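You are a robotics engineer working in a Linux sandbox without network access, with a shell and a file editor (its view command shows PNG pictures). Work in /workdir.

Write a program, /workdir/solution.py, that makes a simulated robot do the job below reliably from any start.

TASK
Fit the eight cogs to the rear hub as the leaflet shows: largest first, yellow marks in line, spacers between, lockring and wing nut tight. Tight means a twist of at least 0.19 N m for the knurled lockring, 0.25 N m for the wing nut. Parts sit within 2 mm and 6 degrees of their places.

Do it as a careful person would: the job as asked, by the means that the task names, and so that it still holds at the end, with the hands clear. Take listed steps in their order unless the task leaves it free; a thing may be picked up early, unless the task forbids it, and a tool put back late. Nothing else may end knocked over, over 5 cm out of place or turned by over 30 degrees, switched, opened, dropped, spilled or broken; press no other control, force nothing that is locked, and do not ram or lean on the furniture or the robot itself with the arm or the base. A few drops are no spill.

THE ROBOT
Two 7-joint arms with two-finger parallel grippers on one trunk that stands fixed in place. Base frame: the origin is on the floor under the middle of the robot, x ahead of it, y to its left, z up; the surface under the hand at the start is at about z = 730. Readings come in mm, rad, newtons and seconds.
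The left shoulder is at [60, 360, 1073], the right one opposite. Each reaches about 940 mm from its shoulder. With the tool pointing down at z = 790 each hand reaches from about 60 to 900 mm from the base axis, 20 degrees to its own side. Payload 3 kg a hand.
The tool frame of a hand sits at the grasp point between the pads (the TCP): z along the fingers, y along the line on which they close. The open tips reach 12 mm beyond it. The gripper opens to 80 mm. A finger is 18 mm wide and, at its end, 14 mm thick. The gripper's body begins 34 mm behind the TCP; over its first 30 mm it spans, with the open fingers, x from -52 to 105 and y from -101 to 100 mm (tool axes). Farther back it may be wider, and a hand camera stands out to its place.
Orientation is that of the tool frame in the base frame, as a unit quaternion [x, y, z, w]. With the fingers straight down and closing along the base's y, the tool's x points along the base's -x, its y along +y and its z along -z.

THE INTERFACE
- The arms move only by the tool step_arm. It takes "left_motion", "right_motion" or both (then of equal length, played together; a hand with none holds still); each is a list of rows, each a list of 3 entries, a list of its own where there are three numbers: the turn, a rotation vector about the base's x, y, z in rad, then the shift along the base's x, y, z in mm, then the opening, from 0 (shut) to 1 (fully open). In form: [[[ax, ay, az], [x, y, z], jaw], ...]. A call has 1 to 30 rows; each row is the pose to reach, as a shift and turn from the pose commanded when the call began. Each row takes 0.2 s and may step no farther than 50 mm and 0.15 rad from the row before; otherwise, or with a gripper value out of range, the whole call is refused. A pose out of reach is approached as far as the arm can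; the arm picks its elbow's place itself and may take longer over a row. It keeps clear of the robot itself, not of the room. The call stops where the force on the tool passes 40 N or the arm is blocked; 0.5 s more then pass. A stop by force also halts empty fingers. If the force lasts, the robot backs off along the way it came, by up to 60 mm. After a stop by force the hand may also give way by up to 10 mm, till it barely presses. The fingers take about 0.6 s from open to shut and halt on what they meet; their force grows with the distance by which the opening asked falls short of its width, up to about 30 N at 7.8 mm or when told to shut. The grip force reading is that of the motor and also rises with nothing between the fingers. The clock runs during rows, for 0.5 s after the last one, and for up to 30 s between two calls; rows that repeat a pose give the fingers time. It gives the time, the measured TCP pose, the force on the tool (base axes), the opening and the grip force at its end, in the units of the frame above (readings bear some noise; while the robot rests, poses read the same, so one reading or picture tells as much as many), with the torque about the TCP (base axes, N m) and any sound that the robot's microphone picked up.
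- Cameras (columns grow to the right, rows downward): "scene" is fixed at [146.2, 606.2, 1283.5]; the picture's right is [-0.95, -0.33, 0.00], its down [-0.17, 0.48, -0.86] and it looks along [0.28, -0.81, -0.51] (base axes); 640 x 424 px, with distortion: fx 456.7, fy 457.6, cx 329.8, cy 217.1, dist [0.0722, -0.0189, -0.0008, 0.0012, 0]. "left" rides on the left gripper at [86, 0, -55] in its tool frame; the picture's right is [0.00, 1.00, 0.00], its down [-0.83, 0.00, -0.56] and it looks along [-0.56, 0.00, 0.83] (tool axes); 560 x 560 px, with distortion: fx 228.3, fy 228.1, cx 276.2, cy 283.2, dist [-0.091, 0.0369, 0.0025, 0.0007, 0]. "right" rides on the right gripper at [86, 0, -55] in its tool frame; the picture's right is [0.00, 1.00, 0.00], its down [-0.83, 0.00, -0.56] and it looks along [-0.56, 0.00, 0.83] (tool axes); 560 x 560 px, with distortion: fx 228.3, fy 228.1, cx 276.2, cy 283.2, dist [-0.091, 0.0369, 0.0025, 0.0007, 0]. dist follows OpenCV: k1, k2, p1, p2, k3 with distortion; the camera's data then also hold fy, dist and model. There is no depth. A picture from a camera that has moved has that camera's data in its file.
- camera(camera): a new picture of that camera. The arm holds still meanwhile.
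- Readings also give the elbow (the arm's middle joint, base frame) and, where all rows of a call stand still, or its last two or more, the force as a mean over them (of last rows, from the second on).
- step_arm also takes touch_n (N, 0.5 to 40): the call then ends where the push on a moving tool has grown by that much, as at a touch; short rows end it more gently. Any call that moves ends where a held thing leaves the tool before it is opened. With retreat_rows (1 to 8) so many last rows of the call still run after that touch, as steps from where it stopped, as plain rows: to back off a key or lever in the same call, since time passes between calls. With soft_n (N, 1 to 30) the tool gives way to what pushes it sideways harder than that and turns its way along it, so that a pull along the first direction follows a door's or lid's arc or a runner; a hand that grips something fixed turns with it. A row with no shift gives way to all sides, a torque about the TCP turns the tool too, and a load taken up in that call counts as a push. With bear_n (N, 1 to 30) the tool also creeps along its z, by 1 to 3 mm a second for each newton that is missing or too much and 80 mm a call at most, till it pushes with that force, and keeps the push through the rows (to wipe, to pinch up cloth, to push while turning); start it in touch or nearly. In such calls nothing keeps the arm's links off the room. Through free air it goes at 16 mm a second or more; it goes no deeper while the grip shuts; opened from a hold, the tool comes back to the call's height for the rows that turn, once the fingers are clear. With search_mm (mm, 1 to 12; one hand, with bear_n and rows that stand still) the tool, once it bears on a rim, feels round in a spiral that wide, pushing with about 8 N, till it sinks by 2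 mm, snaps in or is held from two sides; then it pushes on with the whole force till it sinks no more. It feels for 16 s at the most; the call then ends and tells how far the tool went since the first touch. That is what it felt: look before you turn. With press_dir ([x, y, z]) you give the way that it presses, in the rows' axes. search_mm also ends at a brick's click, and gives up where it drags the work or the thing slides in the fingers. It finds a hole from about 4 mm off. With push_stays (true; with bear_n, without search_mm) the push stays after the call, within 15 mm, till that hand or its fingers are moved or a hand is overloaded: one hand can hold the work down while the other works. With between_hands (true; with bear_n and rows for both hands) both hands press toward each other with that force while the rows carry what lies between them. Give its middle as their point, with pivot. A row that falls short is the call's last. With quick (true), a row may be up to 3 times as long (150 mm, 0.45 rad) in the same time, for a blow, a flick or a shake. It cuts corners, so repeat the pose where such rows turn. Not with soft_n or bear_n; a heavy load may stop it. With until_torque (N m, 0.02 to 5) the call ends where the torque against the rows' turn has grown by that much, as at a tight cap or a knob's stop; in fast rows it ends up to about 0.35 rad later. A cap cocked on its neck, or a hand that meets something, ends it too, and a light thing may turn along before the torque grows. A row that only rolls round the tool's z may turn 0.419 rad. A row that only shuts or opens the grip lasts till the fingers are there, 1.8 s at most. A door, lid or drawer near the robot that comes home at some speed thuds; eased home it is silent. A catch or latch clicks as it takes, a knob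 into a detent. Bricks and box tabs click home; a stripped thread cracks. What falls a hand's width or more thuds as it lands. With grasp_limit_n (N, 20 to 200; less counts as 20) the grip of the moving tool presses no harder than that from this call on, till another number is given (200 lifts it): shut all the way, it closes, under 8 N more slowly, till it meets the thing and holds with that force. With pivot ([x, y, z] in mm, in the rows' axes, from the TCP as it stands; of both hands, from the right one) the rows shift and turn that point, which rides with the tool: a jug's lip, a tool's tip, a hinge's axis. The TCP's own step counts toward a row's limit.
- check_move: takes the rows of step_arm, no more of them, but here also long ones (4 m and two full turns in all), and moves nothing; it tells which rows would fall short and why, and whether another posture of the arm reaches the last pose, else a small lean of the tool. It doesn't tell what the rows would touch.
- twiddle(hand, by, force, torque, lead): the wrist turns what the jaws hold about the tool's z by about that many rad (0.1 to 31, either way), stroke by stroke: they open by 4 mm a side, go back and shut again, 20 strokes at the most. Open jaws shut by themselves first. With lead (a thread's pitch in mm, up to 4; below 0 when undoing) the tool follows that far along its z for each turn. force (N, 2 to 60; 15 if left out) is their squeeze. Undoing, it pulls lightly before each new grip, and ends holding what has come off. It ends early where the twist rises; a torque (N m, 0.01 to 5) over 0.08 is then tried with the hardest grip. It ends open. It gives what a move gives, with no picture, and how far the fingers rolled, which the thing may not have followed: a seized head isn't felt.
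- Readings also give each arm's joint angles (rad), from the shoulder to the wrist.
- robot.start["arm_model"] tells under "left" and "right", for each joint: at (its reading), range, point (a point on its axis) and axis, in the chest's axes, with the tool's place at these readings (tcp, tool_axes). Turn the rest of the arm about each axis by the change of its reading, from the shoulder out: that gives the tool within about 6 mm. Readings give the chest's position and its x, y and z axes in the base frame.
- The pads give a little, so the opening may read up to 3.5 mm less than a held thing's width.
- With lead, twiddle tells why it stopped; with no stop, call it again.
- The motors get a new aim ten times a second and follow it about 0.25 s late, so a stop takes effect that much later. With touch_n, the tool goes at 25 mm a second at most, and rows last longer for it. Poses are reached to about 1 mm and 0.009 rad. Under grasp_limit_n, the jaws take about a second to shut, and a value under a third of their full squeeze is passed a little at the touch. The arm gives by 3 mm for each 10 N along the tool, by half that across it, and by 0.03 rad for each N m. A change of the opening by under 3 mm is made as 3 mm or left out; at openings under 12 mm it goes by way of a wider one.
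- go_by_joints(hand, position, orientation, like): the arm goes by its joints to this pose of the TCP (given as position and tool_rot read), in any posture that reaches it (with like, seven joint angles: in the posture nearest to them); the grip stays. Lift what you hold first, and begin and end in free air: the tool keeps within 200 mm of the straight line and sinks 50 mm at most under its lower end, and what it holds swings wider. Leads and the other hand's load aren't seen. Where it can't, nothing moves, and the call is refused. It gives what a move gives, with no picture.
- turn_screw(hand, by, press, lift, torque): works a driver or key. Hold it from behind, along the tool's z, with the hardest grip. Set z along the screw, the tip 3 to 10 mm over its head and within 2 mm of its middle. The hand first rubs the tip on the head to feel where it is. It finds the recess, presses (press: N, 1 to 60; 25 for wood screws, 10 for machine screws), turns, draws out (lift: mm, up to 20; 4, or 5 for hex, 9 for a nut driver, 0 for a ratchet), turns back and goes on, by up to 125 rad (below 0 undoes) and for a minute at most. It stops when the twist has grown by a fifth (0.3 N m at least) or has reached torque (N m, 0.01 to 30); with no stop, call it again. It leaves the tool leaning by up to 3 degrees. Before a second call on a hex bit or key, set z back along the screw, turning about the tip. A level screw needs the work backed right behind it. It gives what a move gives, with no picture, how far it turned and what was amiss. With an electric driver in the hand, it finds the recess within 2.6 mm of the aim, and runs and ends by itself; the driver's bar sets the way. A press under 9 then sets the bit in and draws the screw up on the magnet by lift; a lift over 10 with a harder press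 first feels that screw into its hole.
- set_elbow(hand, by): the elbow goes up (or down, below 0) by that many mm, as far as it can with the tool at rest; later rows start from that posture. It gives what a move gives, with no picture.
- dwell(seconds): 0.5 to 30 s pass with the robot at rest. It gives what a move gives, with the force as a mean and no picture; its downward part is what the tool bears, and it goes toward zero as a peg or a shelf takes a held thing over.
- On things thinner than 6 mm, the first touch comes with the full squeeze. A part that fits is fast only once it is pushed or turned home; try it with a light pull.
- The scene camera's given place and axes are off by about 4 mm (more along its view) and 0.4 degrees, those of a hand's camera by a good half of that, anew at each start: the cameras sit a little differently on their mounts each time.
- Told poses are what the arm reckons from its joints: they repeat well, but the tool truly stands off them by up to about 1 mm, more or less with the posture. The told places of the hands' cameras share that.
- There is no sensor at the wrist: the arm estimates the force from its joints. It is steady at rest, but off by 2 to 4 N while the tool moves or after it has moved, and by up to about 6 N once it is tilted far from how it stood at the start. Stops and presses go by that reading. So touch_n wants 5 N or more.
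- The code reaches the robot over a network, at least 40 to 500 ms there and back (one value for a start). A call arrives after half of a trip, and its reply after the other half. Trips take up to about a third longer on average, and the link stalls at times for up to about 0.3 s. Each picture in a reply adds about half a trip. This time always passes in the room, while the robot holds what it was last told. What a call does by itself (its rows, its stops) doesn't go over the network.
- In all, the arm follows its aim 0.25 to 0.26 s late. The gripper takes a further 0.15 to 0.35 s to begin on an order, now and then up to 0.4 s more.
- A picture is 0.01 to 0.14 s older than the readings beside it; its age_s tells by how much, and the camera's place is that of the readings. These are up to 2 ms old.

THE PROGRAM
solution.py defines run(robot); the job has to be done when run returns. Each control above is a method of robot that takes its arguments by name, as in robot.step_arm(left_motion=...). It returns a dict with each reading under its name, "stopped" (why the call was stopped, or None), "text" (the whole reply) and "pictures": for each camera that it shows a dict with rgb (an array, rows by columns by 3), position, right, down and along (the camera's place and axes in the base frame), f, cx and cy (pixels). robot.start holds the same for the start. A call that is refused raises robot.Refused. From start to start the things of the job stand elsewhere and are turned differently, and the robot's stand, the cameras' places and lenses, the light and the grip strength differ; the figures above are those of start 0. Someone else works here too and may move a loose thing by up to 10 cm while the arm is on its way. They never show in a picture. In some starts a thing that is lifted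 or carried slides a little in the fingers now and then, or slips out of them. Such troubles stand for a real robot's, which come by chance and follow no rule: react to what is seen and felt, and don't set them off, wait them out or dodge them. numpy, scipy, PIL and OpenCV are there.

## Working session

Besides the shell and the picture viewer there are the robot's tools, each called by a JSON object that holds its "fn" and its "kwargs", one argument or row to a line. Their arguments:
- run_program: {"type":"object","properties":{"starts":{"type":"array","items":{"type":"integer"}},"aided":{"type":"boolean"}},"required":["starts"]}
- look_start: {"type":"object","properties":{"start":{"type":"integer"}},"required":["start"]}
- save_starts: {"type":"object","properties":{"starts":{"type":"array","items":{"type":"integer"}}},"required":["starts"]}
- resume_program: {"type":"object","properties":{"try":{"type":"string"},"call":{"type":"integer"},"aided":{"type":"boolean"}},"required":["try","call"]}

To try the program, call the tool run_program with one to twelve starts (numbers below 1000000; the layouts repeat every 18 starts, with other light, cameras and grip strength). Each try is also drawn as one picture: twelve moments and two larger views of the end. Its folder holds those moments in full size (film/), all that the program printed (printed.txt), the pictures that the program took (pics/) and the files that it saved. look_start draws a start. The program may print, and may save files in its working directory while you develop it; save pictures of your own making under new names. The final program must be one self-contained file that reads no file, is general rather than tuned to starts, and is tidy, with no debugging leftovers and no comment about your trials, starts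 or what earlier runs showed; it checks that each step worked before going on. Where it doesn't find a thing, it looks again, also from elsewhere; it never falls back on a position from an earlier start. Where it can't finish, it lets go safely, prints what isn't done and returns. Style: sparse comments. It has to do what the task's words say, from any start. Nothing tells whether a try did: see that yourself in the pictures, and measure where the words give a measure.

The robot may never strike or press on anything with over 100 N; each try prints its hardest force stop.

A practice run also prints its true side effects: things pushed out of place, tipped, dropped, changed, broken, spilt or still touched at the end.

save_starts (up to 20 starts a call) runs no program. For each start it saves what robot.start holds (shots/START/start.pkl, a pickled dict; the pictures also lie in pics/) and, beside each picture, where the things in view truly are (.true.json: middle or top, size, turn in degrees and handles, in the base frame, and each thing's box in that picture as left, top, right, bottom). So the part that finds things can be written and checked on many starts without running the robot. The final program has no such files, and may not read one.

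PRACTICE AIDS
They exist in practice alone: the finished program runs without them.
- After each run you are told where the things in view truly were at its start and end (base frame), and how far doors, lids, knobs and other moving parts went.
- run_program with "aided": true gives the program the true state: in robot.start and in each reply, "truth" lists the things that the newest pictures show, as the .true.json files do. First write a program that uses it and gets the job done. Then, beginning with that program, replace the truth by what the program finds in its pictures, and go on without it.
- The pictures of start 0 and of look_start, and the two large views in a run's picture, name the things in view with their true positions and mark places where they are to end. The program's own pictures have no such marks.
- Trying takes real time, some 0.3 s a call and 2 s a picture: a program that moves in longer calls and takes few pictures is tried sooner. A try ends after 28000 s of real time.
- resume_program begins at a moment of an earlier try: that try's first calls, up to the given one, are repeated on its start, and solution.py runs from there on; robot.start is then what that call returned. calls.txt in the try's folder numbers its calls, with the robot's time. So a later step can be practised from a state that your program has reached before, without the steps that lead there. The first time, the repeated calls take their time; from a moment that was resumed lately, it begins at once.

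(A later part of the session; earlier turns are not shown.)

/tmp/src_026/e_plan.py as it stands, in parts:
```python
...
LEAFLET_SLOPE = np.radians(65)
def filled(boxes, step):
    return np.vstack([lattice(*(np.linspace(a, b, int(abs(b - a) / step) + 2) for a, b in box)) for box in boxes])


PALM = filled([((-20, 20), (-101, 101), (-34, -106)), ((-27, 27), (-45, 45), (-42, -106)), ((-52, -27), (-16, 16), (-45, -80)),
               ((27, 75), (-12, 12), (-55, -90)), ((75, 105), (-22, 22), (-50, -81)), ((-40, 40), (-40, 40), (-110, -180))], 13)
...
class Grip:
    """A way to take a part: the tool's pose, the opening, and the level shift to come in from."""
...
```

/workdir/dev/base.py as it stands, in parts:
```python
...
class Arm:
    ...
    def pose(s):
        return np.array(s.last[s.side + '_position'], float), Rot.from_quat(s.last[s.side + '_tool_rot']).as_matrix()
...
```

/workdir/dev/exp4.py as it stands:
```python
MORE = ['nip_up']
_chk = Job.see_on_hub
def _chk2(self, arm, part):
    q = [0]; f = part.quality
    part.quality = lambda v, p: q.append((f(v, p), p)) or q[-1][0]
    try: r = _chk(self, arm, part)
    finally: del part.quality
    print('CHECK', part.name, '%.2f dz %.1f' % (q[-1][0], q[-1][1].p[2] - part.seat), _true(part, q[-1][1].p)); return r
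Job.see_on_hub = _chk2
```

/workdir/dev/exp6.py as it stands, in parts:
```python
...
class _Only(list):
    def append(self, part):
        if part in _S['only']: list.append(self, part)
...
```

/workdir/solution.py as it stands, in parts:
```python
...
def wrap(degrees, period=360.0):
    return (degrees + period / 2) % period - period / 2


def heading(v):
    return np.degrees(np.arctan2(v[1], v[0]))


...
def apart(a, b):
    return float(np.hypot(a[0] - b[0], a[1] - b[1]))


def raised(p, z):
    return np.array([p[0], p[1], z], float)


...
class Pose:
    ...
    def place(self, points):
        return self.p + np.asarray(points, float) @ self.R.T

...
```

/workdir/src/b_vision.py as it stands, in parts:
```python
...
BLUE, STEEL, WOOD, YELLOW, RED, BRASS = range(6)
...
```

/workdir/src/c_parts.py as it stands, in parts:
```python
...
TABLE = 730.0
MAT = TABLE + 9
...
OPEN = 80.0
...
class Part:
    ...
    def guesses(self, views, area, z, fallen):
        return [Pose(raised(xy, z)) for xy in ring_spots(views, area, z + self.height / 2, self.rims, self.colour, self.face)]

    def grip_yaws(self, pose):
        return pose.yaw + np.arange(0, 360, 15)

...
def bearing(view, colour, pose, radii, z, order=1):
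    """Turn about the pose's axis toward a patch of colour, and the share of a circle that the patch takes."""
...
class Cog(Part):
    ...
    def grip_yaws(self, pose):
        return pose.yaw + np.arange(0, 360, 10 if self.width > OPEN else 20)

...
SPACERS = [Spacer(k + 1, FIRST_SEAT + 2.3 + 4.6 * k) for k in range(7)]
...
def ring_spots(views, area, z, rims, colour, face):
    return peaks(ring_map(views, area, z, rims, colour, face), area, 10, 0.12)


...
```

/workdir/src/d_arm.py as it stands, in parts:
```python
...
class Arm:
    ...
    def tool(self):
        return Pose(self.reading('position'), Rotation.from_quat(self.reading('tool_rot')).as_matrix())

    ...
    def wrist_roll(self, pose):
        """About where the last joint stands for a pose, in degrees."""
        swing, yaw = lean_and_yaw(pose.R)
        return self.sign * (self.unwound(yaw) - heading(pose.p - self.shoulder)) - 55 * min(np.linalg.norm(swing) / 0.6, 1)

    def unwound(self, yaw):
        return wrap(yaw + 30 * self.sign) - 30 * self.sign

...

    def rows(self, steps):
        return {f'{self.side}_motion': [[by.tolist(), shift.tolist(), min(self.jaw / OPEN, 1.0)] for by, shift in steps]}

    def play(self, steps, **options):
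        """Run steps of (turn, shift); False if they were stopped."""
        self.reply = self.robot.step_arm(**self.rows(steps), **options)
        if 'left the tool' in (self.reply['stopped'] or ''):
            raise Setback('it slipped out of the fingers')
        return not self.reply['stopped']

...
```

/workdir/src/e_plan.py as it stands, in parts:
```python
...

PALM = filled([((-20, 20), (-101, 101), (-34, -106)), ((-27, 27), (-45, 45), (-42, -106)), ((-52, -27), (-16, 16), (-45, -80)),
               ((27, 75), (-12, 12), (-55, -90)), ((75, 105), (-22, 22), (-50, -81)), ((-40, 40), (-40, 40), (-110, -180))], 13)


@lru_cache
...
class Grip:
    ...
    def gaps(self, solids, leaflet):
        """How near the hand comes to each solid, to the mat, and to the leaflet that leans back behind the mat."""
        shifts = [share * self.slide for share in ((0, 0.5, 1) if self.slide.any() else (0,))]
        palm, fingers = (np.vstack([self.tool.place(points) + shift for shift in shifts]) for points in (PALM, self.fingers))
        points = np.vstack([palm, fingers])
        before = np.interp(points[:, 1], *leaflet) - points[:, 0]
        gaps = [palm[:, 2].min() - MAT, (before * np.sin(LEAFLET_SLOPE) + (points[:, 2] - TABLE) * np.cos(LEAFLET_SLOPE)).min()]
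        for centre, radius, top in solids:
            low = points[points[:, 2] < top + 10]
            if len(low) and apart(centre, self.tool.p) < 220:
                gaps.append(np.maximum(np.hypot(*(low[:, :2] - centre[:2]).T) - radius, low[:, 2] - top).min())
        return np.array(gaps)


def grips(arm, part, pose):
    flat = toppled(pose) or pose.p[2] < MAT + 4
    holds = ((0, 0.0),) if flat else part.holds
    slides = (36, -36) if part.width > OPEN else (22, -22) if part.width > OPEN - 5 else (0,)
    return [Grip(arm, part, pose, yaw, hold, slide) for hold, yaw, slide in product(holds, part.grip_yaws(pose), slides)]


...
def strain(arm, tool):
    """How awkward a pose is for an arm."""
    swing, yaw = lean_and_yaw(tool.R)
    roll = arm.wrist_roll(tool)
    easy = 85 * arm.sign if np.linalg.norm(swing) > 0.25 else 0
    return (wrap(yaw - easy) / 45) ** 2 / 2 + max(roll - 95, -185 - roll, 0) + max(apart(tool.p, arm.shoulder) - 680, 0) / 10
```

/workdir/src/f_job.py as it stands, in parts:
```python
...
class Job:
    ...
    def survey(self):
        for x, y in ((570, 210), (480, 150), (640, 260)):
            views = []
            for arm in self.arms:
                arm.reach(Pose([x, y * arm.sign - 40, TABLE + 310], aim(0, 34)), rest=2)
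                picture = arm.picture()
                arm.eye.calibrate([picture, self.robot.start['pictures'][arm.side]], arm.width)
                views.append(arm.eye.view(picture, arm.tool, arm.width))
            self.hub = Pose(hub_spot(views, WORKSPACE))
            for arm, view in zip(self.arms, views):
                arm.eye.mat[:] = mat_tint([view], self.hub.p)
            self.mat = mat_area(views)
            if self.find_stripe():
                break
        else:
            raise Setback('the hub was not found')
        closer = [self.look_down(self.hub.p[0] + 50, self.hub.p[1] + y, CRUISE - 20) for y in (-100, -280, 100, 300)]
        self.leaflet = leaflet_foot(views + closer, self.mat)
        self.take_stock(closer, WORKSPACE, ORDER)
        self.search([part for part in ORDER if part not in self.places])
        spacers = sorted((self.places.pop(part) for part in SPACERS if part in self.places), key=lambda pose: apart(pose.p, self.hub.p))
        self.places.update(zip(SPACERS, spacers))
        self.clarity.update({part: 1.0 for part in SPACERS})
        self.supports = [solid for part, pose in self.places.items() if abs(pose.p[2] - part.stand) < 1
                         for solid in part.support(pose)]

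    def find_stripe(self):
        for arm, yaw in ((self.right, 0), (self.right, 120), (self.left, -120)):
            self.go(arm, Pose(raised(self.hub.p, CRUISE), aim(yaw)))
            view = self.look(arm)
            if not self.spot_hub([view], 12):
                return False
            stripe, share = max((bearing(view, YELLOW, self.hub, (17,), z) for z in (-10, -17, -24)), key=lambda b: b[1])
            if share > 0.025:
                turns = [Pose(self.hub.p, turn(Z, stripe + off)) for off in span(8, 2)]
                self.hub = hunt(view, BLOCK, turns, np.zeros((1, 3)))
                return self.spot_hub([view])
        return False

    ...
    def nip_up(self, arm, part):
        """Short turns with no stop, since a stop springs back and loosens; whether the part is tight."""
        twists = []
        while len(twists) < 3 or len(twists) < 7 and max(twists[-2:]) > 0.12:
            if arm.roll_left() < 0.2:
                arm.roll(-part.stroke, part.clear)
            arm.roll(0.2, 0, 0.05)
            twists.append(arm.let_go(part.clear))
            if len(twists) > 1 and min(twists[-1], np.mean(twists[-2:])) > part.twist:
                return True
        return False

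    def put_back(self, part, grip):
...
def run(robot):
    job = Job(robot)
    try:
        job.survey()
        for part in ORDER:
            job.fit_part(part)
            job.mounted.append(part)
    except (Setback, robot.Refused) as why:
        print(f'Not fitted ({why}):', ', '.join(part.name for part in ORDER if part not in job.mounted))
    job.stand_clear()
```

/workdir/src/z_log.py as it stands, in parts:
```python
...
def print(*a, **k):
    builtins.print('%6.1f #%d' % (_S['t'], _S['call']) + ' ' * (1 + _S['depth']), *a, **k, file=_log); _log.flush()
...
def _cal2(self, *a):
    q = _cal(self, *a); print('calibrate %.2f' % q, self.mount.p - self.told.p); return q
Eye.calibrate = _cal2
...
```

View /tmp/w.png

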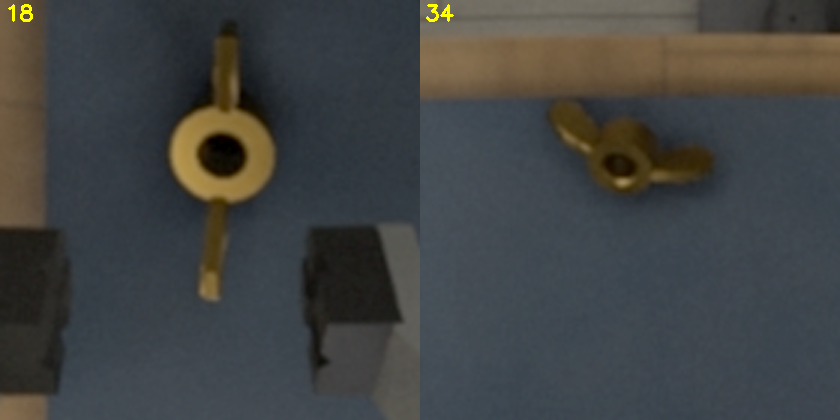

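```bash
cd /workdir; python3 - <<'E'
def sub(f,a,b,n=1):
    s=open(f).read(); assert s.count(a)==n,(f,a,s.count(a)); open(f,'w').write(s.replace(a,b))
c='src/c_parts.py'
sub(c,'''        return [Pose(raised(xy, z)) for xy in ring_spots(views, area, z + self.height / 2, self.rims, self.colour, self.face)]
''','''        spots = ring_spots(views, area, z + self.height / 2, self.rims, self.colour, self.face)
        return [Pose(raised(xy, z)) for xy in spots]
''')
d='src/d_arm.py'
sub(d,'''        return self.sign * (self.unwound(yaw) - heading(pose.p - self.shoulder)) - 55 * min(np.linalg.norm(swing) / 0.6, 1)
''','''        upright = self.sign * (self.unwound(yaw) - heading(pose.p - self.shoulder))
        return upright - 55 * min(np.linalg.norm(swing) / 0.6, 1)
''')
sub(d,'''    def rows(self, steps):
        return {f'{self.side}_motion': [[by.tolist(), shift.tolist(), min(self.jaw / OPEN, 1.0)] for by, shift in steps]}

''','')
sub(d,'''        self.reply = self.robot.step_arm(**self.rows(steps), **options)
''','''        rows = [[by.tolist(), shift.tolist(), min(self.jaw / OPEN, 1.0)] for by, shift in steps]
        self.reply = self.robot.step_arm(**{f'{self.side}_motion': rows}, **options)
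''')
e='src/e_plan.py'
sub(e,'''PALM = filled([((-20, 20), (-101, 101), (-34, -106)), ((-27, 27), (-45, 45), (-42, -106)), ((-52, -27), (-16, 16), (-45, -80)),
               ((27, 75), (-12, 12), (-55, -90)), ((75, 105), (-22, 22), (-50, -81)), ((-40, 40), (-40, 40), (-110, -180))], 13)
''','''PALM = filled([((-20, 20), (-101, 101), (-34, -106)), ((-27, 27), (-45, 45), (-42, -106)),
               ((-52, -27), (-16, 16), (-45, -80)), ((27, 75), (-12, 12), (-55, -90)),
               ((75, 105), (-22, 22), (-50, -81)), ((-40, 40), (-40, 40), (-110, -180))], 13)
''')
sub(e,'''        palm, fingers = (np.vstack([self.tool.place(points) + shift for shift in shifts]) for points in (PALM, self.fingers))
''','''        palm, fingers = (np.vstack([self.tool.place(body) + by for by in shifts]) for body in (PALM, self.fingers))
''')
sub(e,'''        gaps = [palm[:, 2].min() - MAT, (before * np.sin(LEAFLET_SLOPE) + (points[:, 2] - TABLE) * np.cos(LEAFLET_SLOPE)).min()]
''','''        off_leaflet = before * np.sin(LEAFLET_SLOPE) + (points[:, 2] - TABLE) * np.cos(LEAFLET_SLOPE)
        gaps = [palm[:, 2].min() - MAT, off_leaflet.min()]
''')
sub(e,'''    return [Grip(arm, part, pose, yaw, hold, slide) for hold, yaw, slide in product(holds, part.grip_yaws(pose), slides)]
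''','''    choices = product(holds, part.grip_yaws(pose), slides)
    return [Grip(arm, part, pose, yaw, hold, slide) for hold, yaw, slide in choices]
''')
sub(e,'''    return (wrap(yaw - easy) / 45) ** 2 / 2 + max(roll - 95, -185 - roll, 0) + max(apart(tool.p, arm.shoulder) - 680, 0) / 10
''','''    stretch = max(apart(tool.p, arm.shoulder) - 680, 0)
    return (wrap(yaw - easy) / 45) ** 2 / 2 + max(roll - 95, -185 - roll, 0) + stretch / 10
''')
f='src/f_job.py'
sub(f,'''        spacers = sorted((self.places.pop(part) for part in SPACERS if part in self.places), key=lambda pose: apart(pose.p, self.hub.p))
        self.places.update(zip(SPACERS, spacers))
''','''        spacers = [self.places.pop(part) for part in SPACERS if part in self.places]
        self.places.update(zip(SPACERS, sorted(spacers, key=lambda pose: apart(pose.p, self.hub.p))))
''')
sub(f,'''            stripe, share = max((bearing(view, YELLOW, self.hub, (17,), z) for z in (-10, -17, -24)), key=lambda b: b[1])
''','''            share, stripe = max(bearing(view, YELLOW, self.hub, (17,), z)[::-1] for z in (-10, -17, -24))
''')
sub(f,'''            if len(twists) > 1 and min(twists[-1], np.mean(twists[-2:])) > part.twist:
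                return True
''','''            if len(twists) > 1 and min(twists[-1], np.mean(twists[-2:])) > part.twist:
                print(f'{part.name}: tight at {np.mean(twists[-2:]):.2f} N m')
                return True
''')
sub(f,'''            job.mounted.append(part)
    except''','''            job.mounted.append(part)
        print('All parts are fitted.')
    except''')
b='src/b_vision.py'
E
grep -n "return agreement(view, fingers" src/b_vision.py; dev/build.sh clean;  awk 'length>120' solution.py; grep -n "#" solution.py | grep -v "^.*# ---" 
```

```text
254:        return agreement(view, fingers, seen)
1434 solution.py
84:# log(red / blue) and greenness of each colour, less those of the mat
358:CLEAR = 0.42  # the least quality of a sighting that counts
367:    holds = ((0, 9.0),)  # lean of the hand, and height of the TCP over the middle
368:    stroke = 0.0  # of threaded parts: rad to a stroke
369:    plain = 0.3  # the least quality with which it counts as seen on the hub
448:        self.outline.points[:, :2] *= 1.025  # bright steel looks a little larger than it is
520:    plain = 0.56  # the top of the sleeve looks much like it
559:# the hub's frame: origin on top of the freehub, x toward its yellow stripe
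955:SIDEWAYS = aim(90, -90, 90)  # the right hand, level, with one finger above the other
1170:        doubt = 0.12 if part.radius > 15 else 0.3  # the distance of a small thing is hard to tell
1385:                return True  # what merely hangs on the splines goes down under the next part
```

```bash
cd /workdir; sed -i '/        return agreement(view, fingers, seen)/d' src/b_vision.py; sed -i "s/q = _cal(self, \*a); print('calibrate %.2f' % q, self.mount.p - self.told.p); return q/_cal(self, *a); print('calibrate', self.mount.p - self.told.p)/" src/z_log.py; grep -n "_cal(" src/z_log.py; grep -n "\.q=\|calibrate" dev/load.py | head -3; dev/build.sh dev/exp4.py
```

```text
80:    _cal(self, *a); print('calibrate', self.mount.p - self.told.p)
18:        d['q'][s]=e.calibrate([v['pic'] for v in V[:3]],V[0]['width'])
36:        p=loadpic(f'{folder}/pics/000_{s}.png'); eyes[s]=Eye(p,toolof(p,s)); eyes[s].q=eyes[s].calibrate([p],80); eyes[s].mat[:]=(-0.31,0.03)
1551 solution.py
```

{"fn": "run_program", "kwargs": {
  "starts": [72,73,74,75,76,77,78,79,80,81,82,83]
}}

```text
start 72: the program ran to its end; ended at 1001 s after 563 calls; force stops 0; side effects: none; picture: runs/030_start72/film.png
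truly, at the start (base frame, mm): twenty-one tooth cog middle [445.0, 50.0, 762.0], turned -80.0 degrees; cog spacer middle [550.0, -290.0, 756.0], turned -90.0 degrees; nineteen tooth cog middle [340.0, 145.0, 762.0], turned -115.0 degrees; cog spacer middle [550.0, -370.0, 756.0], turned -90.0 degrees; seventeen tooth cog middle [560.0, 50.0, 762.0], turned -60.0 degrees; cog spacer middle [550.0, -450.0, 756.0], turned -90.0 degrees; sixteen tooth cog middle [560.0, 155.0, 762.0], turned -105.0 degrees; cog spacer middle [475.0, -330.0, 756.0], turned -90.0 degrees; fifteen tooth cog middle [332.0, 35.0, 762.0], turned -90.0 degrees; cog spacer middle [475.0, -410.0, 756.0], turned -90.0 degrees; fourteen tooth cog middle [445.0, 160.0, 762.0], turned -70.0 degrees; cog spacer middle [475.0, -490.0, 756.0], turned -90.0 degrees; thirteen tooth cog middle [560.0, -45.0, 762.0], turned -125.0 degrees; cog spacer middle [400.0, -290.0, 756.0], turned -90.0 degrees; twelve tooth cog middle [445.0, -53.0, 762.0], turned -75.0 degrees; axle sleeve middle [309.0, -126.0, 748.0], turned 16.0 degrees
truly, at the end (base frame, mm): twenty-one tooth cog middle [478.0, -165.0, 835.0], turned -92.0 degrees; nineteen tooth cog middle [478.0, -165.0, 839.0], turned -92.0 degrees; seventeen tooth cog middle [478.0, -165.0, 844.0], turned -92.0 degrees; sixteen tooth cog middle [478.0, -165.0, 849.0], turned -92.0 degrees; fifteen tooth cog middle [478.0, -165.0, 853.0], turned -92.0 degrees; fourteen tooth cog middle [478.0, -165.0, 858.0], turned -92.0 degrees; cog spacer middle [478.0, -165.0, 865.0], turned -32.0 degrees; thirteen tooth cog middle [478.0, -165.0, 862.0], turned -92.0 degrees; twelve tooth cog middle [479.0, -165.0, 867.0], turned -92.0 degrees; axle sleeve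 middle [479.0, -165.0, 881.0], turned 31.0 degrees; axle washer middle [478.0, -165.0, 891.0], turned -91.0 degrees; knurled lockring middle [479.0, -165.0, 872.0], turned -100.0 degrees; wing nut middle [479.0, -165.0, 904.0], turned -122.0 degrees; clamped rear hub middle [479.0, -165.0, 822.0], turned -92.0 degrees; hub board middle [450.0, -165.0, 747.0], turned -90.0 degrees; hub leaflet middle [761.0, -80.0, 863.0], turned -90.0 degrees

start 73: the program ran to its end; ended at 1324 s after 583 calls; force stops 0; side effects: none; picture: runs/030_start73/film.png
truly, at the start (base frame, mm): twenty-one tooth cog middle [445.0, 150.0, 762.0], turned -80.0 degrees; cog spacer middle [550.0, -190.0, 756.0], turned -90.0 degrees; nineteen tooth cog middle [340.0, 245.0, 762.0], turned -115.0 degrees; cog spacer middle [550.0, -270.0, 756.0], turned -90.0 degrees; seventeen tooth cog middle [560.0, 150.0, 762.0], turned -60.0 degrees; cog spacer middle [550.0, -350.0, 756.0], turned -90.0 degrees; sixteen tooth cog middle [560.0, 255.0, 762.0], turned -105.0 degrees; cog spacer middle [475.0, -230.0, 756.0], turned -90.0 degrees; fifteen tooth cog middle [332.0, 135.0, 762.0], turned -90.0 degrees; cog spacer middle [475.0, -310.0, 756.0], turned -90.0 degrees; fourteen tooth cog middle [445.0, 260.0, 762.0], turned -70.0 degrees; cog spacer middle [475.0, -390.0, 756.0], turned -90.0 degrees; thirteen tooth cog middle [560.0, 55.0, 762.0], turned -125.0 degrees; cog spacer middle [400.0, -190.0, 756.0], turned -90.0 degrees; twelve tooth cog middle [445.0, 47.0, 762.0], turned -75.0 degrees; axle sleeve middle [371.0, 99.0, 748.0], turned 41.0 degrees
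truly, at the end (base frame, mm): twenty-one tooth cog middle [480.0, -65.0, 835.0], turned -92.0 degrees; nineteen tooth cog middle [480.0, -65.0, 839.0], turned -91.0 degrees; seventeen tooth cog middle [480.0, -65.0, 844.0], turned -91.0 degrees; sixteen tooth cog middle [480.0, -65.0, 849.0], turned -92.0 degrees; fifteen tooth cog middle [480.0, -65.0, 853.0], turned -92.0 degrees; fourteen tooth cog middle [480.0, -65.0, 858.0], turned -91.0 degrees; cog spacer middle [480.0, -65.0, 865.0], turned -30.0 degrees; thirteen tooth cog middle [480.0, -65.0, 862.0], turned -91.0 degrees; twelve tooth cog middle [480.0, -65.0, 867.0], turned -91.0 degrees; axle sleeve middle [480.0, -65.0, 881.0], turned 26.0 degrees; axle washer middle [481.0, -64.0, 891.0], turned -106.0 degrees; knurled lockring middle [480.0, -65.0, 872.0], turned -91.0 degrees; wing nut middle [480.0, -65.0, 904.0], turned -120.0 degrees; clamped rear hub middle [480.0, -65.0, 822.0], turned -91.0 degrees; hub board middle [450.0, -65.0, 747.0], turned -90.0 degrees; hub leaflet middle [784.0, 21.0, 863.0], turned -86.0 degrees

start 74: the program ran to its end; ended at 1133 s after 597 calls; force stops 0; side effects: none; picture: runs/030_start74/film.png
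truly, at the start (base frame, mm): twenty-one tooth cog middle [445.0, 150.0, 762.0], turned -80.0 degrees; cog spacer middle [550.0, -190.0, 756.0], turned -90.0 degrees; nineteen tooth cog middle [340.0, 245.0, 762.0], turned -115.0 degrees; cog spacer middle [550.0, -270.0, 756.0], turned -90.0 degrees; seventeen tooth cog middle [560.0, 150.0, 762.0], turned -60.0 degrees; cog spacer middle [550.0, -350.0, 756.0], turned -90.0 degrees; sixteen tooth cog middle [560.0, 255.0, 762.0], turned -105.0 degrees; cog spacer middle [475.0, -230.0, 756.0], turned -90.0 degrees; fifteen tooth cog middle [332.0, 135.0, 762.0], turned -90.0 degrees; cog spacer middle [475.0, -310.0, 756.0], turned -90.0 degrees; fourteen tooth cog middle [445.0, 260.0, 762.0], turned -70.0 degrees; cog spacer middle [475.0, -390.0, 756.0], turned -90.0 degrees; thirteen tooth cog middle [560.0, 55.0, 762.0], turned -125.0 degrees; cog spacer middle [400.0, -190.0, 756.0], turned -90.0 degrees; twelve tooth cog middle [445.0, 47.0, 762.0], turned -75.0 degrees; axle sleeve middle [420.0, 200.0, 748.0], turned -85.0 degrees
truly, at the end (base frame, mm): twenty-one tooth cog middle [480.0, -65.0, 835.0], turned -92.0 degrees; nineteen tooth cog middle [480.0, -65.0, 839.0], turned -93.0 degrees; seventeen tooth cog middle [480.0, -65.0, 844.0], turned -92.0 degrees; cog spacer middle [480.0, -65.0, 860.0], turned -93.0 degrees; sixteen tooth cog middle [480.0, -65.0, 849.0], turned -92.0 degrees; fifteen tooth cog middle [480.0, -65.0, 853.0], turned -93.0 degrees; fourteen tooth cog middle [480.0, -65.0, 858.0], turned -93.0 degrees; cog spacer middle [480.0, -65.0, 865.0], turned -33.0 degrees; thirteen tooth cog middle [480.0, -64.0, 862.0], turned -93.0 degrees; twelve tooth cog middle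 [480.0, -65.0, 867.0], turned -92.0 degrees; axle sleeve middle [480.0, -64.0, 881.0], turned -101.0 degrees; axle washer middle [480.0, -64.0, 891.0], turned -91.0 degrees; knurled lockring middle [480.0, -65.0, 872.0], turned 139.0 degrees; wing nut middle [480.0, -65.0, 904.0], turned 63.0 degrees; clamped rear hub middle [480.0, -65.0, 822.0], turned -93.0 degrees; hub leaflet middle [753.0, 9.0, 863.0], turned -91.0 degrees

start 75: the program ran to its end; ended at 1301 s after 578 calls; force stops 0; side effects: none; picture: runs/030_start75/film.png
truly, at the start (base frame, mm): twenty-one tooth cog middle [495.0, 200.0, 762.0], turned -80.0 degrees; cog spacer middle [600.0, -140.0, 756.0], turned -90.0 degrees; nineteen tooth cog middle [390.0, 295.0, 762.0], turned -115.0 degrees; cog spacer middle [600.0, -220.0, 756.0], turned -90.0 degrees; seventeen tooth cog middle [610.0, 200.0, 762.0], turned -60.0 degrees; cog spacer middle [600.0, -300.0, 756.0], turned -90.0 degrees; sixteen tooth cog middle [610.0, 305.0, 762.0], turned -105.0 degrees; cog spacer middle [525.0, -180.0, 756.0], turned -90.0 degrees; fifteen tooth cog middle [382.0, 185.0, 762.0], turned -90.0 degrees; cog spacer middle [525.0, -260.0, 756.0], turned -90.0 degrees; fourteen tooth cog middle [495.0, 310.0, 762.0], turned -70.0 degrees; cog spacer middle [525.0, -340.0, 756.0], turned -90.0 degrees; thirteen tooth cog middle [610.0, 105.0, 762.0], turned -125.0 degrees; cog spacer middle [450.0, -140.0, 756.0], turned -90.0 degrees; twelve tooth cog middle [495.0, 97.0, 762.0], turned -75.0 degrees; axle sleeve middle [653.0, -27.0, 748.0], turned 110.0 degrees
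truly, at the end (base frame, mm): twenty-one tooth cog middle [530.0, -14.0, 835.0], turned -91.0 degrees; nineteen tooth cog middle [530.0, -14.0, 839.0], turned -91.0 degrees; seventeen tooth cog middle [530.0, -14.0, 844.0], turned -91.0 degrees; cog spacer middle [530.0, -14.0, 860.0], turned -93.0 degrees; sixteen tooth cog middle [530.0, -14.0, 849.0], turned -91.0 degrees; fifteen tooth cog middle [530.0, -14.0, 853.0], turned -91.0 degrees; fourteen tooth cog middle [530.0, -14.0, 858.0], turned -91.0 degrees; cog spacer middle [530.0, -14.0, 865.0], turned -152.0 degrees; thirteen tooth cog middle [530.0, -14.0, 862.0], turned -91.0 degrees; twelve tooth cog middle [530.0, -14.0, 867.0], turned -91.0 degrees; axle sleeve middle [530.0, -14.0, 881.0], turned 79.0 degrees; axle washer middle [530.0, -14.0, 891.0], turned -91.0 degrees; knurled lockring middle [530.0, -14.0, 872.0], turned -171.0 degrees; wing nut middle [530.0, -14.0, 904.0], turned -114.0 degrees; clamped rear hub middle [530.0, -14.0, 822.0], turned -91.0 degrees; hub board middle [500.0, -15.0, 747.0], turned -90.0 degrees

start 76: the program ran to its end; ended at 1117 s after 587 calls; force stops 0; side effects: none; picture: runs/030_start76/film.png
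truly, at the start (base frame, mm): twenty-one tooth cog middle [445.0, 150.0, 762.0], turned -80.0 degrees; cog spacer middle [550.0, -190.0, 756.0], turned -90.0 degrees; nineteen tooth cog middle [340.0, 245.0, 762.0], turned -115.0 degrees; cog spacer middle [550.0, -270.0, 756.0], turned -90.0 degrees; seventeen tooth cog middle [560.0, 150.0, 762.0], turned -60.0 degrees; cog spacer middle [550.0, -350.0, 756.0], turned -90.0 degrees; sixteen tooth cog middle [560.0, 255.0, 762.0], turned -105.0 degrees; cog spacer middle [475.0, -230.0, 756.0], turned -90.0 degrees; fifteen tooth cog middle [332.0, 135.0, 762.0], turned -90.0 degrees; cog spacer middle [475.0, -310.0, 756.0], turned -90.0 degrees; fourteen tooth cog middle [445.0, 260.0, 762.0], turned -70.0 degrees; cog spacer middle [475.0, -390.0, 756.0], turned -90.0 degrees; thirteen tooth cog middle [560.0, 55.0, 762.0], turned -125.0 degrees; cog spacer middle [400.0, -190.0, 756.0], turned -90.0 degrees; twelve tooth cog middle [445.0, 47.0, 762.0], turned -75.0 degrees; axle sleeve middle [265.0, -247.0, 739.0], turned 88.0 degrees
truly, at the end (base frame, mm): twenty-one tooth cog middle [480.0, -63.0, 835.0], turned -90.0 degrees; nineteen tooth cog middle [480.0, -63.0, 839.0], turned -90.0 degrees; seventeen tooth cog middle [480.0, -63.0, 844.0], turned -90.0 degrees; sixteen tooth cog middle [480.0, -63.0, 849.0], turned -90.0 degrees; fifteen tooth cog middle [480.0, -63.0, 853.0], turned -90.0 degrees; fourteen tooth cog middle [480.0, -63.0, 858.0], turned -90.0 degrees; cog spacer middle [480.0, -63.0, 865.0], turned -30.0 degrees; thirteen tooth cog middle [480.0, -63.0, 862.0], turned -90.0 degrees; twelve tooth cog middle [480.0, -63.0, 867.0], turned -90.0 degrees; axle sleeve middle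 [481.0, -64.0, 881.0], turned 101.0 degrees; axle washer middle [480.0, -64.0, 891.0], turned -91.0 degrees; knurled lockring middle [480.0, -64.0, 872.0], turned -103.0 degrees; wing nut middle [480.0, -64.0, 904.0], turned 148.0 degrees; hub leaflet middle [755.0, 94.0, 863.0], turned -94.0 degrees; clamped rear hub middle [480.0, -64.0, 822.0], turned -90.0 degrees; hub board middle [450.0, -65.0, 747.0], turned -90.0 degrees

start 77: the program ran to its end; ended at 904 s after 541 calls; force stops 0; side effects: none; picture: runs/030_start77/film.png
truly, at the start (base frame, mm): twenty-one tooth cog middle [445.0, 50.0, 762.0], turned -80.0 degrees; cog spacer middle [550.0, -290.0, 756.0], turned -90.0 degrees; nineteen tooth cog middle [340.0, 145.0, 762.0], turned -115.0 degrees; cog spacer middle [550.0, -370.0, 756.0], turned -90.0 degrees; seventeen tooth cog middle [560.0, 50.0, 762.0], turned -60.0 degrees; cog spacer middle [550.0, -450.0, 756.0], turned -90.0 degrees; sixteen tooth cog middle [560.0, 155.0, 762.0], turned -105.0 degrees; cog spacer middle [475.0, -330.0, 756.0], turned -90.0 degrees; fifteen tooth cog middle [332.0, 35.0, 762.0], turned -90.0 degrees; cog spacer middle [475.0, -410.0, 756.0], turned -90.0 degrees; fourteen tooth cog middle [445.0, 160.0, 762.0], turned -70.0 degrees; cog spacer middle [475.0, -490.0, 756.0], turned -90.0 degrees; thirteen tooth cog middle [560.0, -45.0, 762.0], turned -125.0 degrees; cog spacer middle [400.0, -290.0, 756.0], turned -90.0 degrees; twelve tooth cog middle [445.0, -53.0, 762.0], turned -75.0 degrees; axle sleeve middle [578.0, -242.0, 748.0], turned 41.0 degrees
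truly, at the end (base frame, mm): twenty-one tooth cog middle [480.0, -165.0, 835.0], turned -90.0 degrees; nineteen tooth cog middle [480.0, -165.0, 839.0], turned -90.0 degrees; seventeen tooth cog middle [480.0, -165.0, 844.0], turned -91.0 degrees; sixteen tooth cog middle [480.0, -165.0, 849.0], turned -90.0 degrees; fifteen tooth cog middle [480.0, -165.0, 853.0], turned -90.0 degrees; fourteen tooth cog middle [480.0, -165.0, 858.0], turned -90.0 degrees; cog spacer middle [480.0, -165.0, 865.0], turned -151.0 degrees; thirteen tooth cog middle [480.0, -165.0, 863.0], turned -90.0 degrees; twelve tooth cog middle [473.0, -172.0, 869.0], turned -88.0 degrees; axle sleeve middle [578.0, -242.0, 748.0], turned 41.0 degrees; axle washer middle [340.0, -225.0, 752.0], turned -90.0 degrees; knurled lockring middle [358.0, -46.0, 746.0], turned 76.0 degrees; wing nut middle [340.0, -435.0, 750.0], turned -90.0 degrees; clamped rear hub middle [480.0, -165.0, 822.0], turned -90.0 degrees; hub board middle [450.0, -165.0, 747.0], turned -90.0 degrees

start 78: the program ran to its end; ended at 1092 s after 550 calls; force stops 0; side effects: none; picture: runs/030_start78/film.png
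truly, at the start (base frame, mm): twenty-one tooth cog middle [545.0, 100.0, 762.0], turned -80.0 degrees; cog spacer middle [650.0, -240.0, 756.0], turned -90.0 degrees; nineteen tooth cog middle [440.0, 195.0, 762.0], turned -115.0 degrees; cog spacer middle [650.0, -320.0, 756.0], turned -90.0 degrees; seventeen tooth cog middle [660.0, 100.0, 762.0], turned -60.0 degrees; cog spacer middle [650.0, -400.0, 756.0], turned -90.0 degrees; sixteen tooth cog middle [660.0, 205.0, 762.0], turned -105.0 degrees; cog spacer middle [575.0, -280.0, 756.0], turned -90.0 degrees; fifteen tooth cog middle [432.0, 85.0, 762.0], turned -90.0 degrees; cog spacer middle [575.0, -360.0, 756.0], turned -90.0 degrees; fourteen tooth cog middle [545.0, 210.0, 762.0], turned -70.0 degrees; cog spacer middle [575.0, -440.0, 756.0], turned -90.0 degrees; thirteen tooth cog middle [660.0, 5.0, 762.0], turned -125.0 degrees; cog spacer middle [500.0, -240.0, 756.0], turned -90.0 degrees; twelve tooth cog middle [545.0, -3.0, 762.0], turned -75.0 degrees; axle sleeve middle [695.0, -82.0, 748.0], turned -22.0 degrees
truly, at the end (base frame, mm): twenty-one tooth cog middle [590.0, -117.0, 835.0], turned -107.0 degrees; nineteen tooth cog middle [590.0, -117.0, 839.0], turned -108.0 degrees; seventeen tooth cog middle [590.0, -117.0, 844.0], turned -107.0 degrees; sixteen tooth cog middle [590.0, -117.0, 849.0], turned -107.0 degrees; fifteen tooth cog middle [590.0, -117.0, 853.0], turned -107.0 degrees; fourteen tooth cog middle [590.0, -117.0, 858.0], turned -107.0 degrees; cog spacer middle [590.0, -117.0, 865.0], turned -45.0 degrees; thirteen tooth cog middle [590.0, -117.0, 862.0], turned -107.0 degrees; twelve tooth cog middle [590.0, -117.0, 867.0], turned -108.0 degrees; axle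 sleeve middle [590.0, -117.0, 881.0], turned -81.0 degrees; axle washer middle [590.0, -117.0, 891.0], turned -91.0 degrees; knurled lockring middle [590.0, -117.0, 872.0], turned 60.0 degrees; wing nut middle [590.0, -117.0, 904.0], turned 152.0 degrees; clamped rear hub middle [590.0, -117.0, 822.0], turned -107.0 degrees; hub board middle [550.0, -115.0, 747.0], turned -90.0 degrees

start 79: the program ran to its end; ended at 843 s after 476 calls; force stops 0; side effects: none; picture: runs/030_start79/film.png
truly, at the start (base frame, mm): twenty-one tooth cog middle [545.0, 200.0, 762.0], turned -80.0 degrees; cog spacer middle [650.0, -140.0, 756.0], turned -90.0 degrees; nineteen tooth cog middle [440.0, 295.0, 762.0], turned -115.0 degrees; cog spacer middle [650.0, -220.0, 756.0], turned -90.0 degrees; seventeen tooth cog middle [660.0, 200.0, 762.0], turned -60.0 degrees; cog spacer middle [650.0, -300.0, 756.0], turned -90.0 degrees; sixteen tooth cog middle [660.0, 305.0, 762.0], turned -105.0 degrees; cog spacer middle [575.0, -180.0, 756.0], turned -90.0 degrees; fifteen tooth cog middle [432.0, 185.0, 762.0], turned -90.0 degrees; cog spacer middle [575.0, -260.0, 756.0], turned -90.0 degrees; fourteen tooth cog middle [545.0, 310.0, 762.0], turned -70.0 degrees; cog spacer middle [575.0, -340.0, 756.0], turned -90.0 degrees; thirteen tooth cog middle [660.0, 105.0, 762.0], turned -125.0 degrees; cog spacer middle [500.0, -140.0, 756.0], turned -90.0 degrees; twelve tooth cog middle [545.0, 97.0, 762.0], turned -75.0 degrees; axle sleeve middle [658.0, -40.0, 748.0], turned -79.0 degrees
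truly, at the end (base frame, mm): twenty-one tooth cog middle [578.0, -14.0, 835.0], turned -95.0 degrees; nineteen tooth cog middle [578.0, -14.0, 839.0], turned -95.0 degrees; seventeen tooth cog middle [578.0, -14.0, 844.0], turned -95.0 degrees; sixteen tooth cog middle [578.0, -14.0, 849.0], turned -95.0 degrees; fifteen tooth cog middle [578.0, -14.0, 853.0], turned -95.0 degrees; fourteen tooth cog middle [578.0, -14.0, 858.0], turned -95.0 degrees; cog spacer middle [578.0, -14.0, 865.0], turned -46.0 degrees; thirteen tooth cog middle [578.0, -14.0, 863.0], turned -95.0 degrees; twelve tooth cog middle [578.0, -14.0, 867.0], turned -95.0 degrees; axle sleeve middle [658.0, -40.0, 748.0], turned -79.0 degrees; axle washer middle [440.0, -75.0, 752.0], turned -90.0 degrees; knurled lockring middle [578.0, -14.0, 872.0], turned -95.0 degrees; wing nut middle [440.0, -285.0, 750.0], turned -90.0 degrees; clamped rear hub middle [578.0, -14.0, 822.0], turned -95.0 degrees; hub board middle [550.0, -15.0, 747.0], turned -90.0 degrees

start 80: the program ran to its end; ended at 1060 s after 561 calls; force stops 0; side effects: none; picture: runs/030_start80/film.png
truly, at the start (base frame, mm): twenty-one tooth cog middle [445.0, 150.0, 762.0], turned -80.0 degrees; cog spacer middle [550.0, -190.0, 756.0], turned -90.0 degrees; nineteen tooth cog middle [340.0, 245.0, 762.0], turned -115.0 degrees; cog spacer middle [550.0, -270.0, 756.0], turned -90.0 degrees; seventeen tooth cog middle [560.0, 150.0, 762.0], turned -60.0 degrees; cog spacer middle [550.0, -350.0, 756.0], turned -90.0 degrees; sixteen tooth cog middle [560.0, 255.0, 762.0], turned -105.0 degrees; cog spacer middle [475.0, -230.0, 756.0], turned -90.0 degrees; fifteen tooth cog middle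 [332.0, 135.0, 762.0], turned -90.0 degrees; cog spacer middle [475.0, -310.0, 756.0], turned -90.0 degrees; fourteen tooth cog middle [445.0, 260.0, 762.0], turned -70.0 degrees; cog spacer middle [475.0, -390.0, 756.0], turned -90.0 degrees; thirteen tooth cog middle [560.0, 55.0, 762.0], turned -125.0 degrees; cog spacer middle [400.0, -190.0, 756.0], turned -90.0 degrees; twelve tooth cog middle [445.0, 47.0, 762.0], turned -75.0 degrees; axle sleeve middle [491.0, 113.0, 748.0], turned -179.0 degrees
truly, at the end (base frame, mm): twenty-one tooth cog middle [480.0, -65.0, 835.0], turned -93.0 degrees; nineteen tooth cog middle [480.0, -65.0, 839.0], turned -92.0 degrees; seventeen tooth cog middle [480.0, -65.0, 844.0], turned -93.0 degrees; sixteen tooth cog middle [480.0, -65.0, 849.0], turned -93.0 degrees; fifteen tooth cog middle [480.0, -65.0, 853.0], turned -92.0 degrees; fourteen tooth cog middle [480.0, -65.0, 858.0], turned -92.0 degrees; cog spacer middle [480.0, -65.0, 865.0], turned -31.0 degrees; thirteen tooth cog middle [480.0, -65.0, 862.0], turned -93.0 degrees; twelve tooth cog middle [480.0, -65.0, 867.0], turned -93.0 degrees; axle sleeve middle [480.0, -65.0, 881.0], turned 166.0 degrees; axle washer middle [480.0, -64.0, 891.0], turned -91.0 degrees; knurled lockring middle [480.0, -65.0, 872.0], turned -109.0 degrees; wing nut middle [480.0, -65.0, 904.0], turned -123.0 degrees; clamped rear hub middle [480.0, -65.0, 822.0], turned -93.0 degrees; hub board middle [450.0, -65.0, 747.0], turned -90.0 degrees; hub leaflet middle [792.0, 46.0, 863.0], turned -101.0 degrees

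start 81: the program ran to its end; ended at 1094 s after 572 calls; force stops 0; side effects: none; picture: runs/030_start81/film.png
truly, at the start (base frame, mm): twenty-one tooth cog middle [445.0, 150.0, 762.0], turned -80.0 degrees; cog spacer middle [550.0, -190.0, 756.0], turned -90.0 degrees; nineteen tooth cog middle [340.0, 245.0, 762.0], turned -115.0 degrees; cog spacer middle [550.0, -270.0, 756.0], turned -90.0 degrees; seventeen tooth cog middle [560.0, 150.0, 762.0], turned -60.0 degrees; cog spacer middle [550.0, -350.0, 756.0], turned -90.0 degrees; sixteen tooth cog middle [560.0, 255.0, 762.0], turned -105.0 degrees; cog spacer middle [475.0, -230.0, 756.0], turned -90.0 degrees; fifteen tooth cog middle [332.0, 135.0, 762.0], turned -90.0 degrees; cog spacer middle [475.0, -310.0, 756.0], turned -90.0 degrees; fourteen tooth cog middle [445.0, 260.0, 762.0], turned -70.0 degrees; cog spacer middle [475.0, -390.0, 756.0], turned -90.0 degrees; thirteen tooth cog middle [560.0, 55.0, 762.0], turned -125.0 degrees; cog spacer middle [400.0, -190.0, 756.0], turned -90.0 degrees; twelve tooth cog middle [445.0, 47.0, 762.0], turned -75.0 degrees; axle sleeve middle [318.0, -201.0, 748.0], turned 1.0 degrees
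truly, at the end (base frame, mm): twenty-one tooth cog middle [480.0, -65.0, 835.0], turned -92.0 degrees; nineteen tooth cog middle [480.0, -65.0, 839.0], turned -91.0 degrees; seventeen tooth cog middle [480.0, -65.0, 844.0], turned -91.0 degrees; cog spacer middle [480.0, -65.0, 860.0], turned -93.0 degrees; sixteen tooth cog middle [480.0, -65.0, 849.0], turned -92.0 degrees; fifteen tooth cog middle [480.0, -65.0, 853.0], turned -92.0 degrees; fourteen tooth cog middle [480.0, -65.0, 858.0], turned -91.0 degrees; cog spacer middle [480.0, -65.0, 865.0], turned -31.0 degrees; thirteen tooth cog middle [480.0, -65.0, 862.0], turned -92.0 degrees; twelve tooth cog middle [480.0, -65.0, 867.0], turned -91.0 degrees; axle sleeve middle [480.0, -65.0, 881.0], turned -15.0 degrees; axle washer middle [480.0, -65.0, 891.0], turned -90.0 degrees; knurled lockring middle [480.0, -65.0, 872.0], turned -106.0 degrees; wing nut middle [480.0, -65.0, 904.0], turned -115.0 degrees; clamped rear hub middle [480.0, -65.0, 822.0], turned -91.0 degrees; hub board middle [450.0, -65.0, 747.0], turned -90.0 degrees

start 82: the program ran to its end; ended at 1089 s after 564 calls; force stops 0; side effects: none; picture: runs/030_start82/film.png
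truly, at the start (base frame, mm): twenty-one tooth cog middle [445.0, 150.0, 762.0], turned -80.0 degrees; cog spacer middle [550.0, -190.0, 756.0], turned -90.0 degrees; nineteen tooth cog middle [340.0, 245.0, 762.0], turned -115.0 degrees; cog spacer middle [550.0, -270.0, 756.0], turned -90.0 degrees; seventeen tooth cog middle [560.0, 150.0, 762.0], turned -60.0 degrees; cog spacer middle [550.0, -350.0, 756.0], turned -90.0 degrees; sixteen tooth cog middle [560.0, 255.0, 762.0], turned -105.0 degrees; cog spacer middle [475.0, -230.0, 756.0], turned -90.0 degrees; fifteen tooth cog middle [332.0, 135.0, 762.0], turned -90.0 degrees; cog spacer middle [475.0, -310.0, 756.0], turned -90.0 degrees; fourteen tooth cog middle [445.0, 260.0, 762.0], turned -70.0 degrees; cog spacer middle [475.0, -390.0, 756.0], turned -90.0 degrees; thirteen tooth cog middle [560.0, 55.0, 762.0], turned -125.0 degrees; cog spacer middle [400.0, -190.0, 756.0], turned -90.0 degrees; twelve tooth cog middle [445.0, 47.0, 762.0], turned -75.0 degrees; axle sleeve middle [559.0, -31.0, 748.0], turned 22.0 degrees
truly, at the end (base frame, mm): twenty-one tooth cog middle [480.0, -65.0, 835.0], turned -93.0 degrees; nineteen tooth cog middle [480.0, -65.0, 839.0], turned -93.0 degrees; seventeen tooth cog middle [480.0, -65.0, 844.0], turned -92.0 degrees; sixteen tooth cog middle [480.0, -65.0, 849.0], turned -93.0 degrees; fifteen tooth cog middle [480.0, -65.0, 853.0], turned -92.0 degrees; fourteen tooth cog middle [480.0, -65.0, 858.0], turned -93.0 degrees; cog spacer middle [480.0, -65.0, 865.0], turned -33.0 degrees; thirteen tooth cog middle [480.0, -65.0, 862.0], turned -92.0 degrees; twelve tooth cog middle [480.0, -65.0, 867.0], turned -93.0 degrees; axle sleeve middle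 [480.0, -64.0, 881.0], turned 125.0 degrees; axle washer middle [480.0, -64.0, 891.0], turned -91.0 degrees; knurled lockring middle [480.0, -65.0, 872.0], turned -110.0 degrees; wing nut middle [480.0, -65.0, 904.0], turned -32.0 degrees; clamped rear hub middle [480.0, -65.0, 822.0], turned -93.0 degrees; hub leaflet middle [777.0, 52.0, 863.0], turned -93.0 degrees; hub board middle [450.0, -65.0, 747.0], turned -90.0 degrees

start 83: the program ran to its end; ended at 1058 s after 562 calls; force stops 0; side effects: none; picture: runs/030_start83/film.png
truly, at the start (base frame, mm): twenty-one tooth cog middle [445.0, 150.0, 762.0], turned -80.0 degrees; cog spacer middle [550.0, -190.0, 756.0], turned -90.0 degrees; nineteen tooth cog middle [340.0, 245.0, 762.0], turned -115.0 degrees; cog spacer middle [550.0, -270.0, 756.0], turned -90.0 degrees; seventeen tooth cog middle [560.0, 150.0, 762.0], turned -60.0 degrees; cog spacer middle [550.0, -350.0, 756.0], turned -90.0 degrees; sixteen tooth cog middle [560.0, 255.0, 762.0], turned -105.0 degrees; cog spacer middle [475.0, -230.0, 756.0], turned -90.0 degrees; fifteen tooth cog middle [332.0, 135.0, 762.0], turned -90.0 degrees; cog spacer middle [475.0, -310.0, 756.0], turned -90.0 degrees; fourteen tooth cog middle [445.0, 260.0, 762.0], turned -70.0 degrees; cog spacer middle [475.0, -390.0, 756.0], turned -90.0 degrees; thirteen tooth cog middle [560.0, 55.0, 762.0], turned -125.0 degrees; cog spacer middle [400.0, -190.0, 756.0], turned -90.0 degrees; twelve tooth cog middle [445.0, 47.0, 762.0], turned -75.0 degrees; axle sleeve middle [485.0, 240.0, 748.0], turned -100.0 degrees
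truly, at the end (base frame, mm): twenty-one tooth cog middle [479.0, -65.0, 835.0], turned -92.0 degrees; nineteen tooth cog middle [479.0, -64.0, 839.0], turned -91.0 degrees; seventeen tooth cog middle [479.0, -64.0, 844.0], turned -91.0 degrees; sixteen tooth cog middle [479.0, -64.0, 849.0], turned -91.0 degrees; fifteen tooth cog middle [479.0, -64.0, 853.0], turned -91.0 degrees; fourteen tooth cog middle [479.0, -64.0, 858.0], turned -91.0 degrees; cog spacer middle [479.0, -64.0, 865.0], turned -31.0 degrees; thirteen tooth cog middle [479.0, -65.0, 862.0], turned -92.0 degrees; twelve tooth cog middle [479.0, -65.0, 867.0], turned -91.0 degrees; axle sleeve middle [479.0, -64.0, 881.0], turned -100.0 degrees; axle washer middle [479.0, -64.0, 891.0], turned -91.0 degrees; knurled lockring middle [479.0, -64.0, 872.0], turned -101.0 degrees; wing nut middle [479.0, -64.0, 904.0], turned -116.0 degrees; clamped rear hub middle [479.0, -64.0, 822.0], turned -92.0 degrees; hub leaflet middle [772.0, 75.0, 863.0], turned -102.0 degrees; hub board middle [450.0, -65.0, 747.0], turned -90.0 degrees
```

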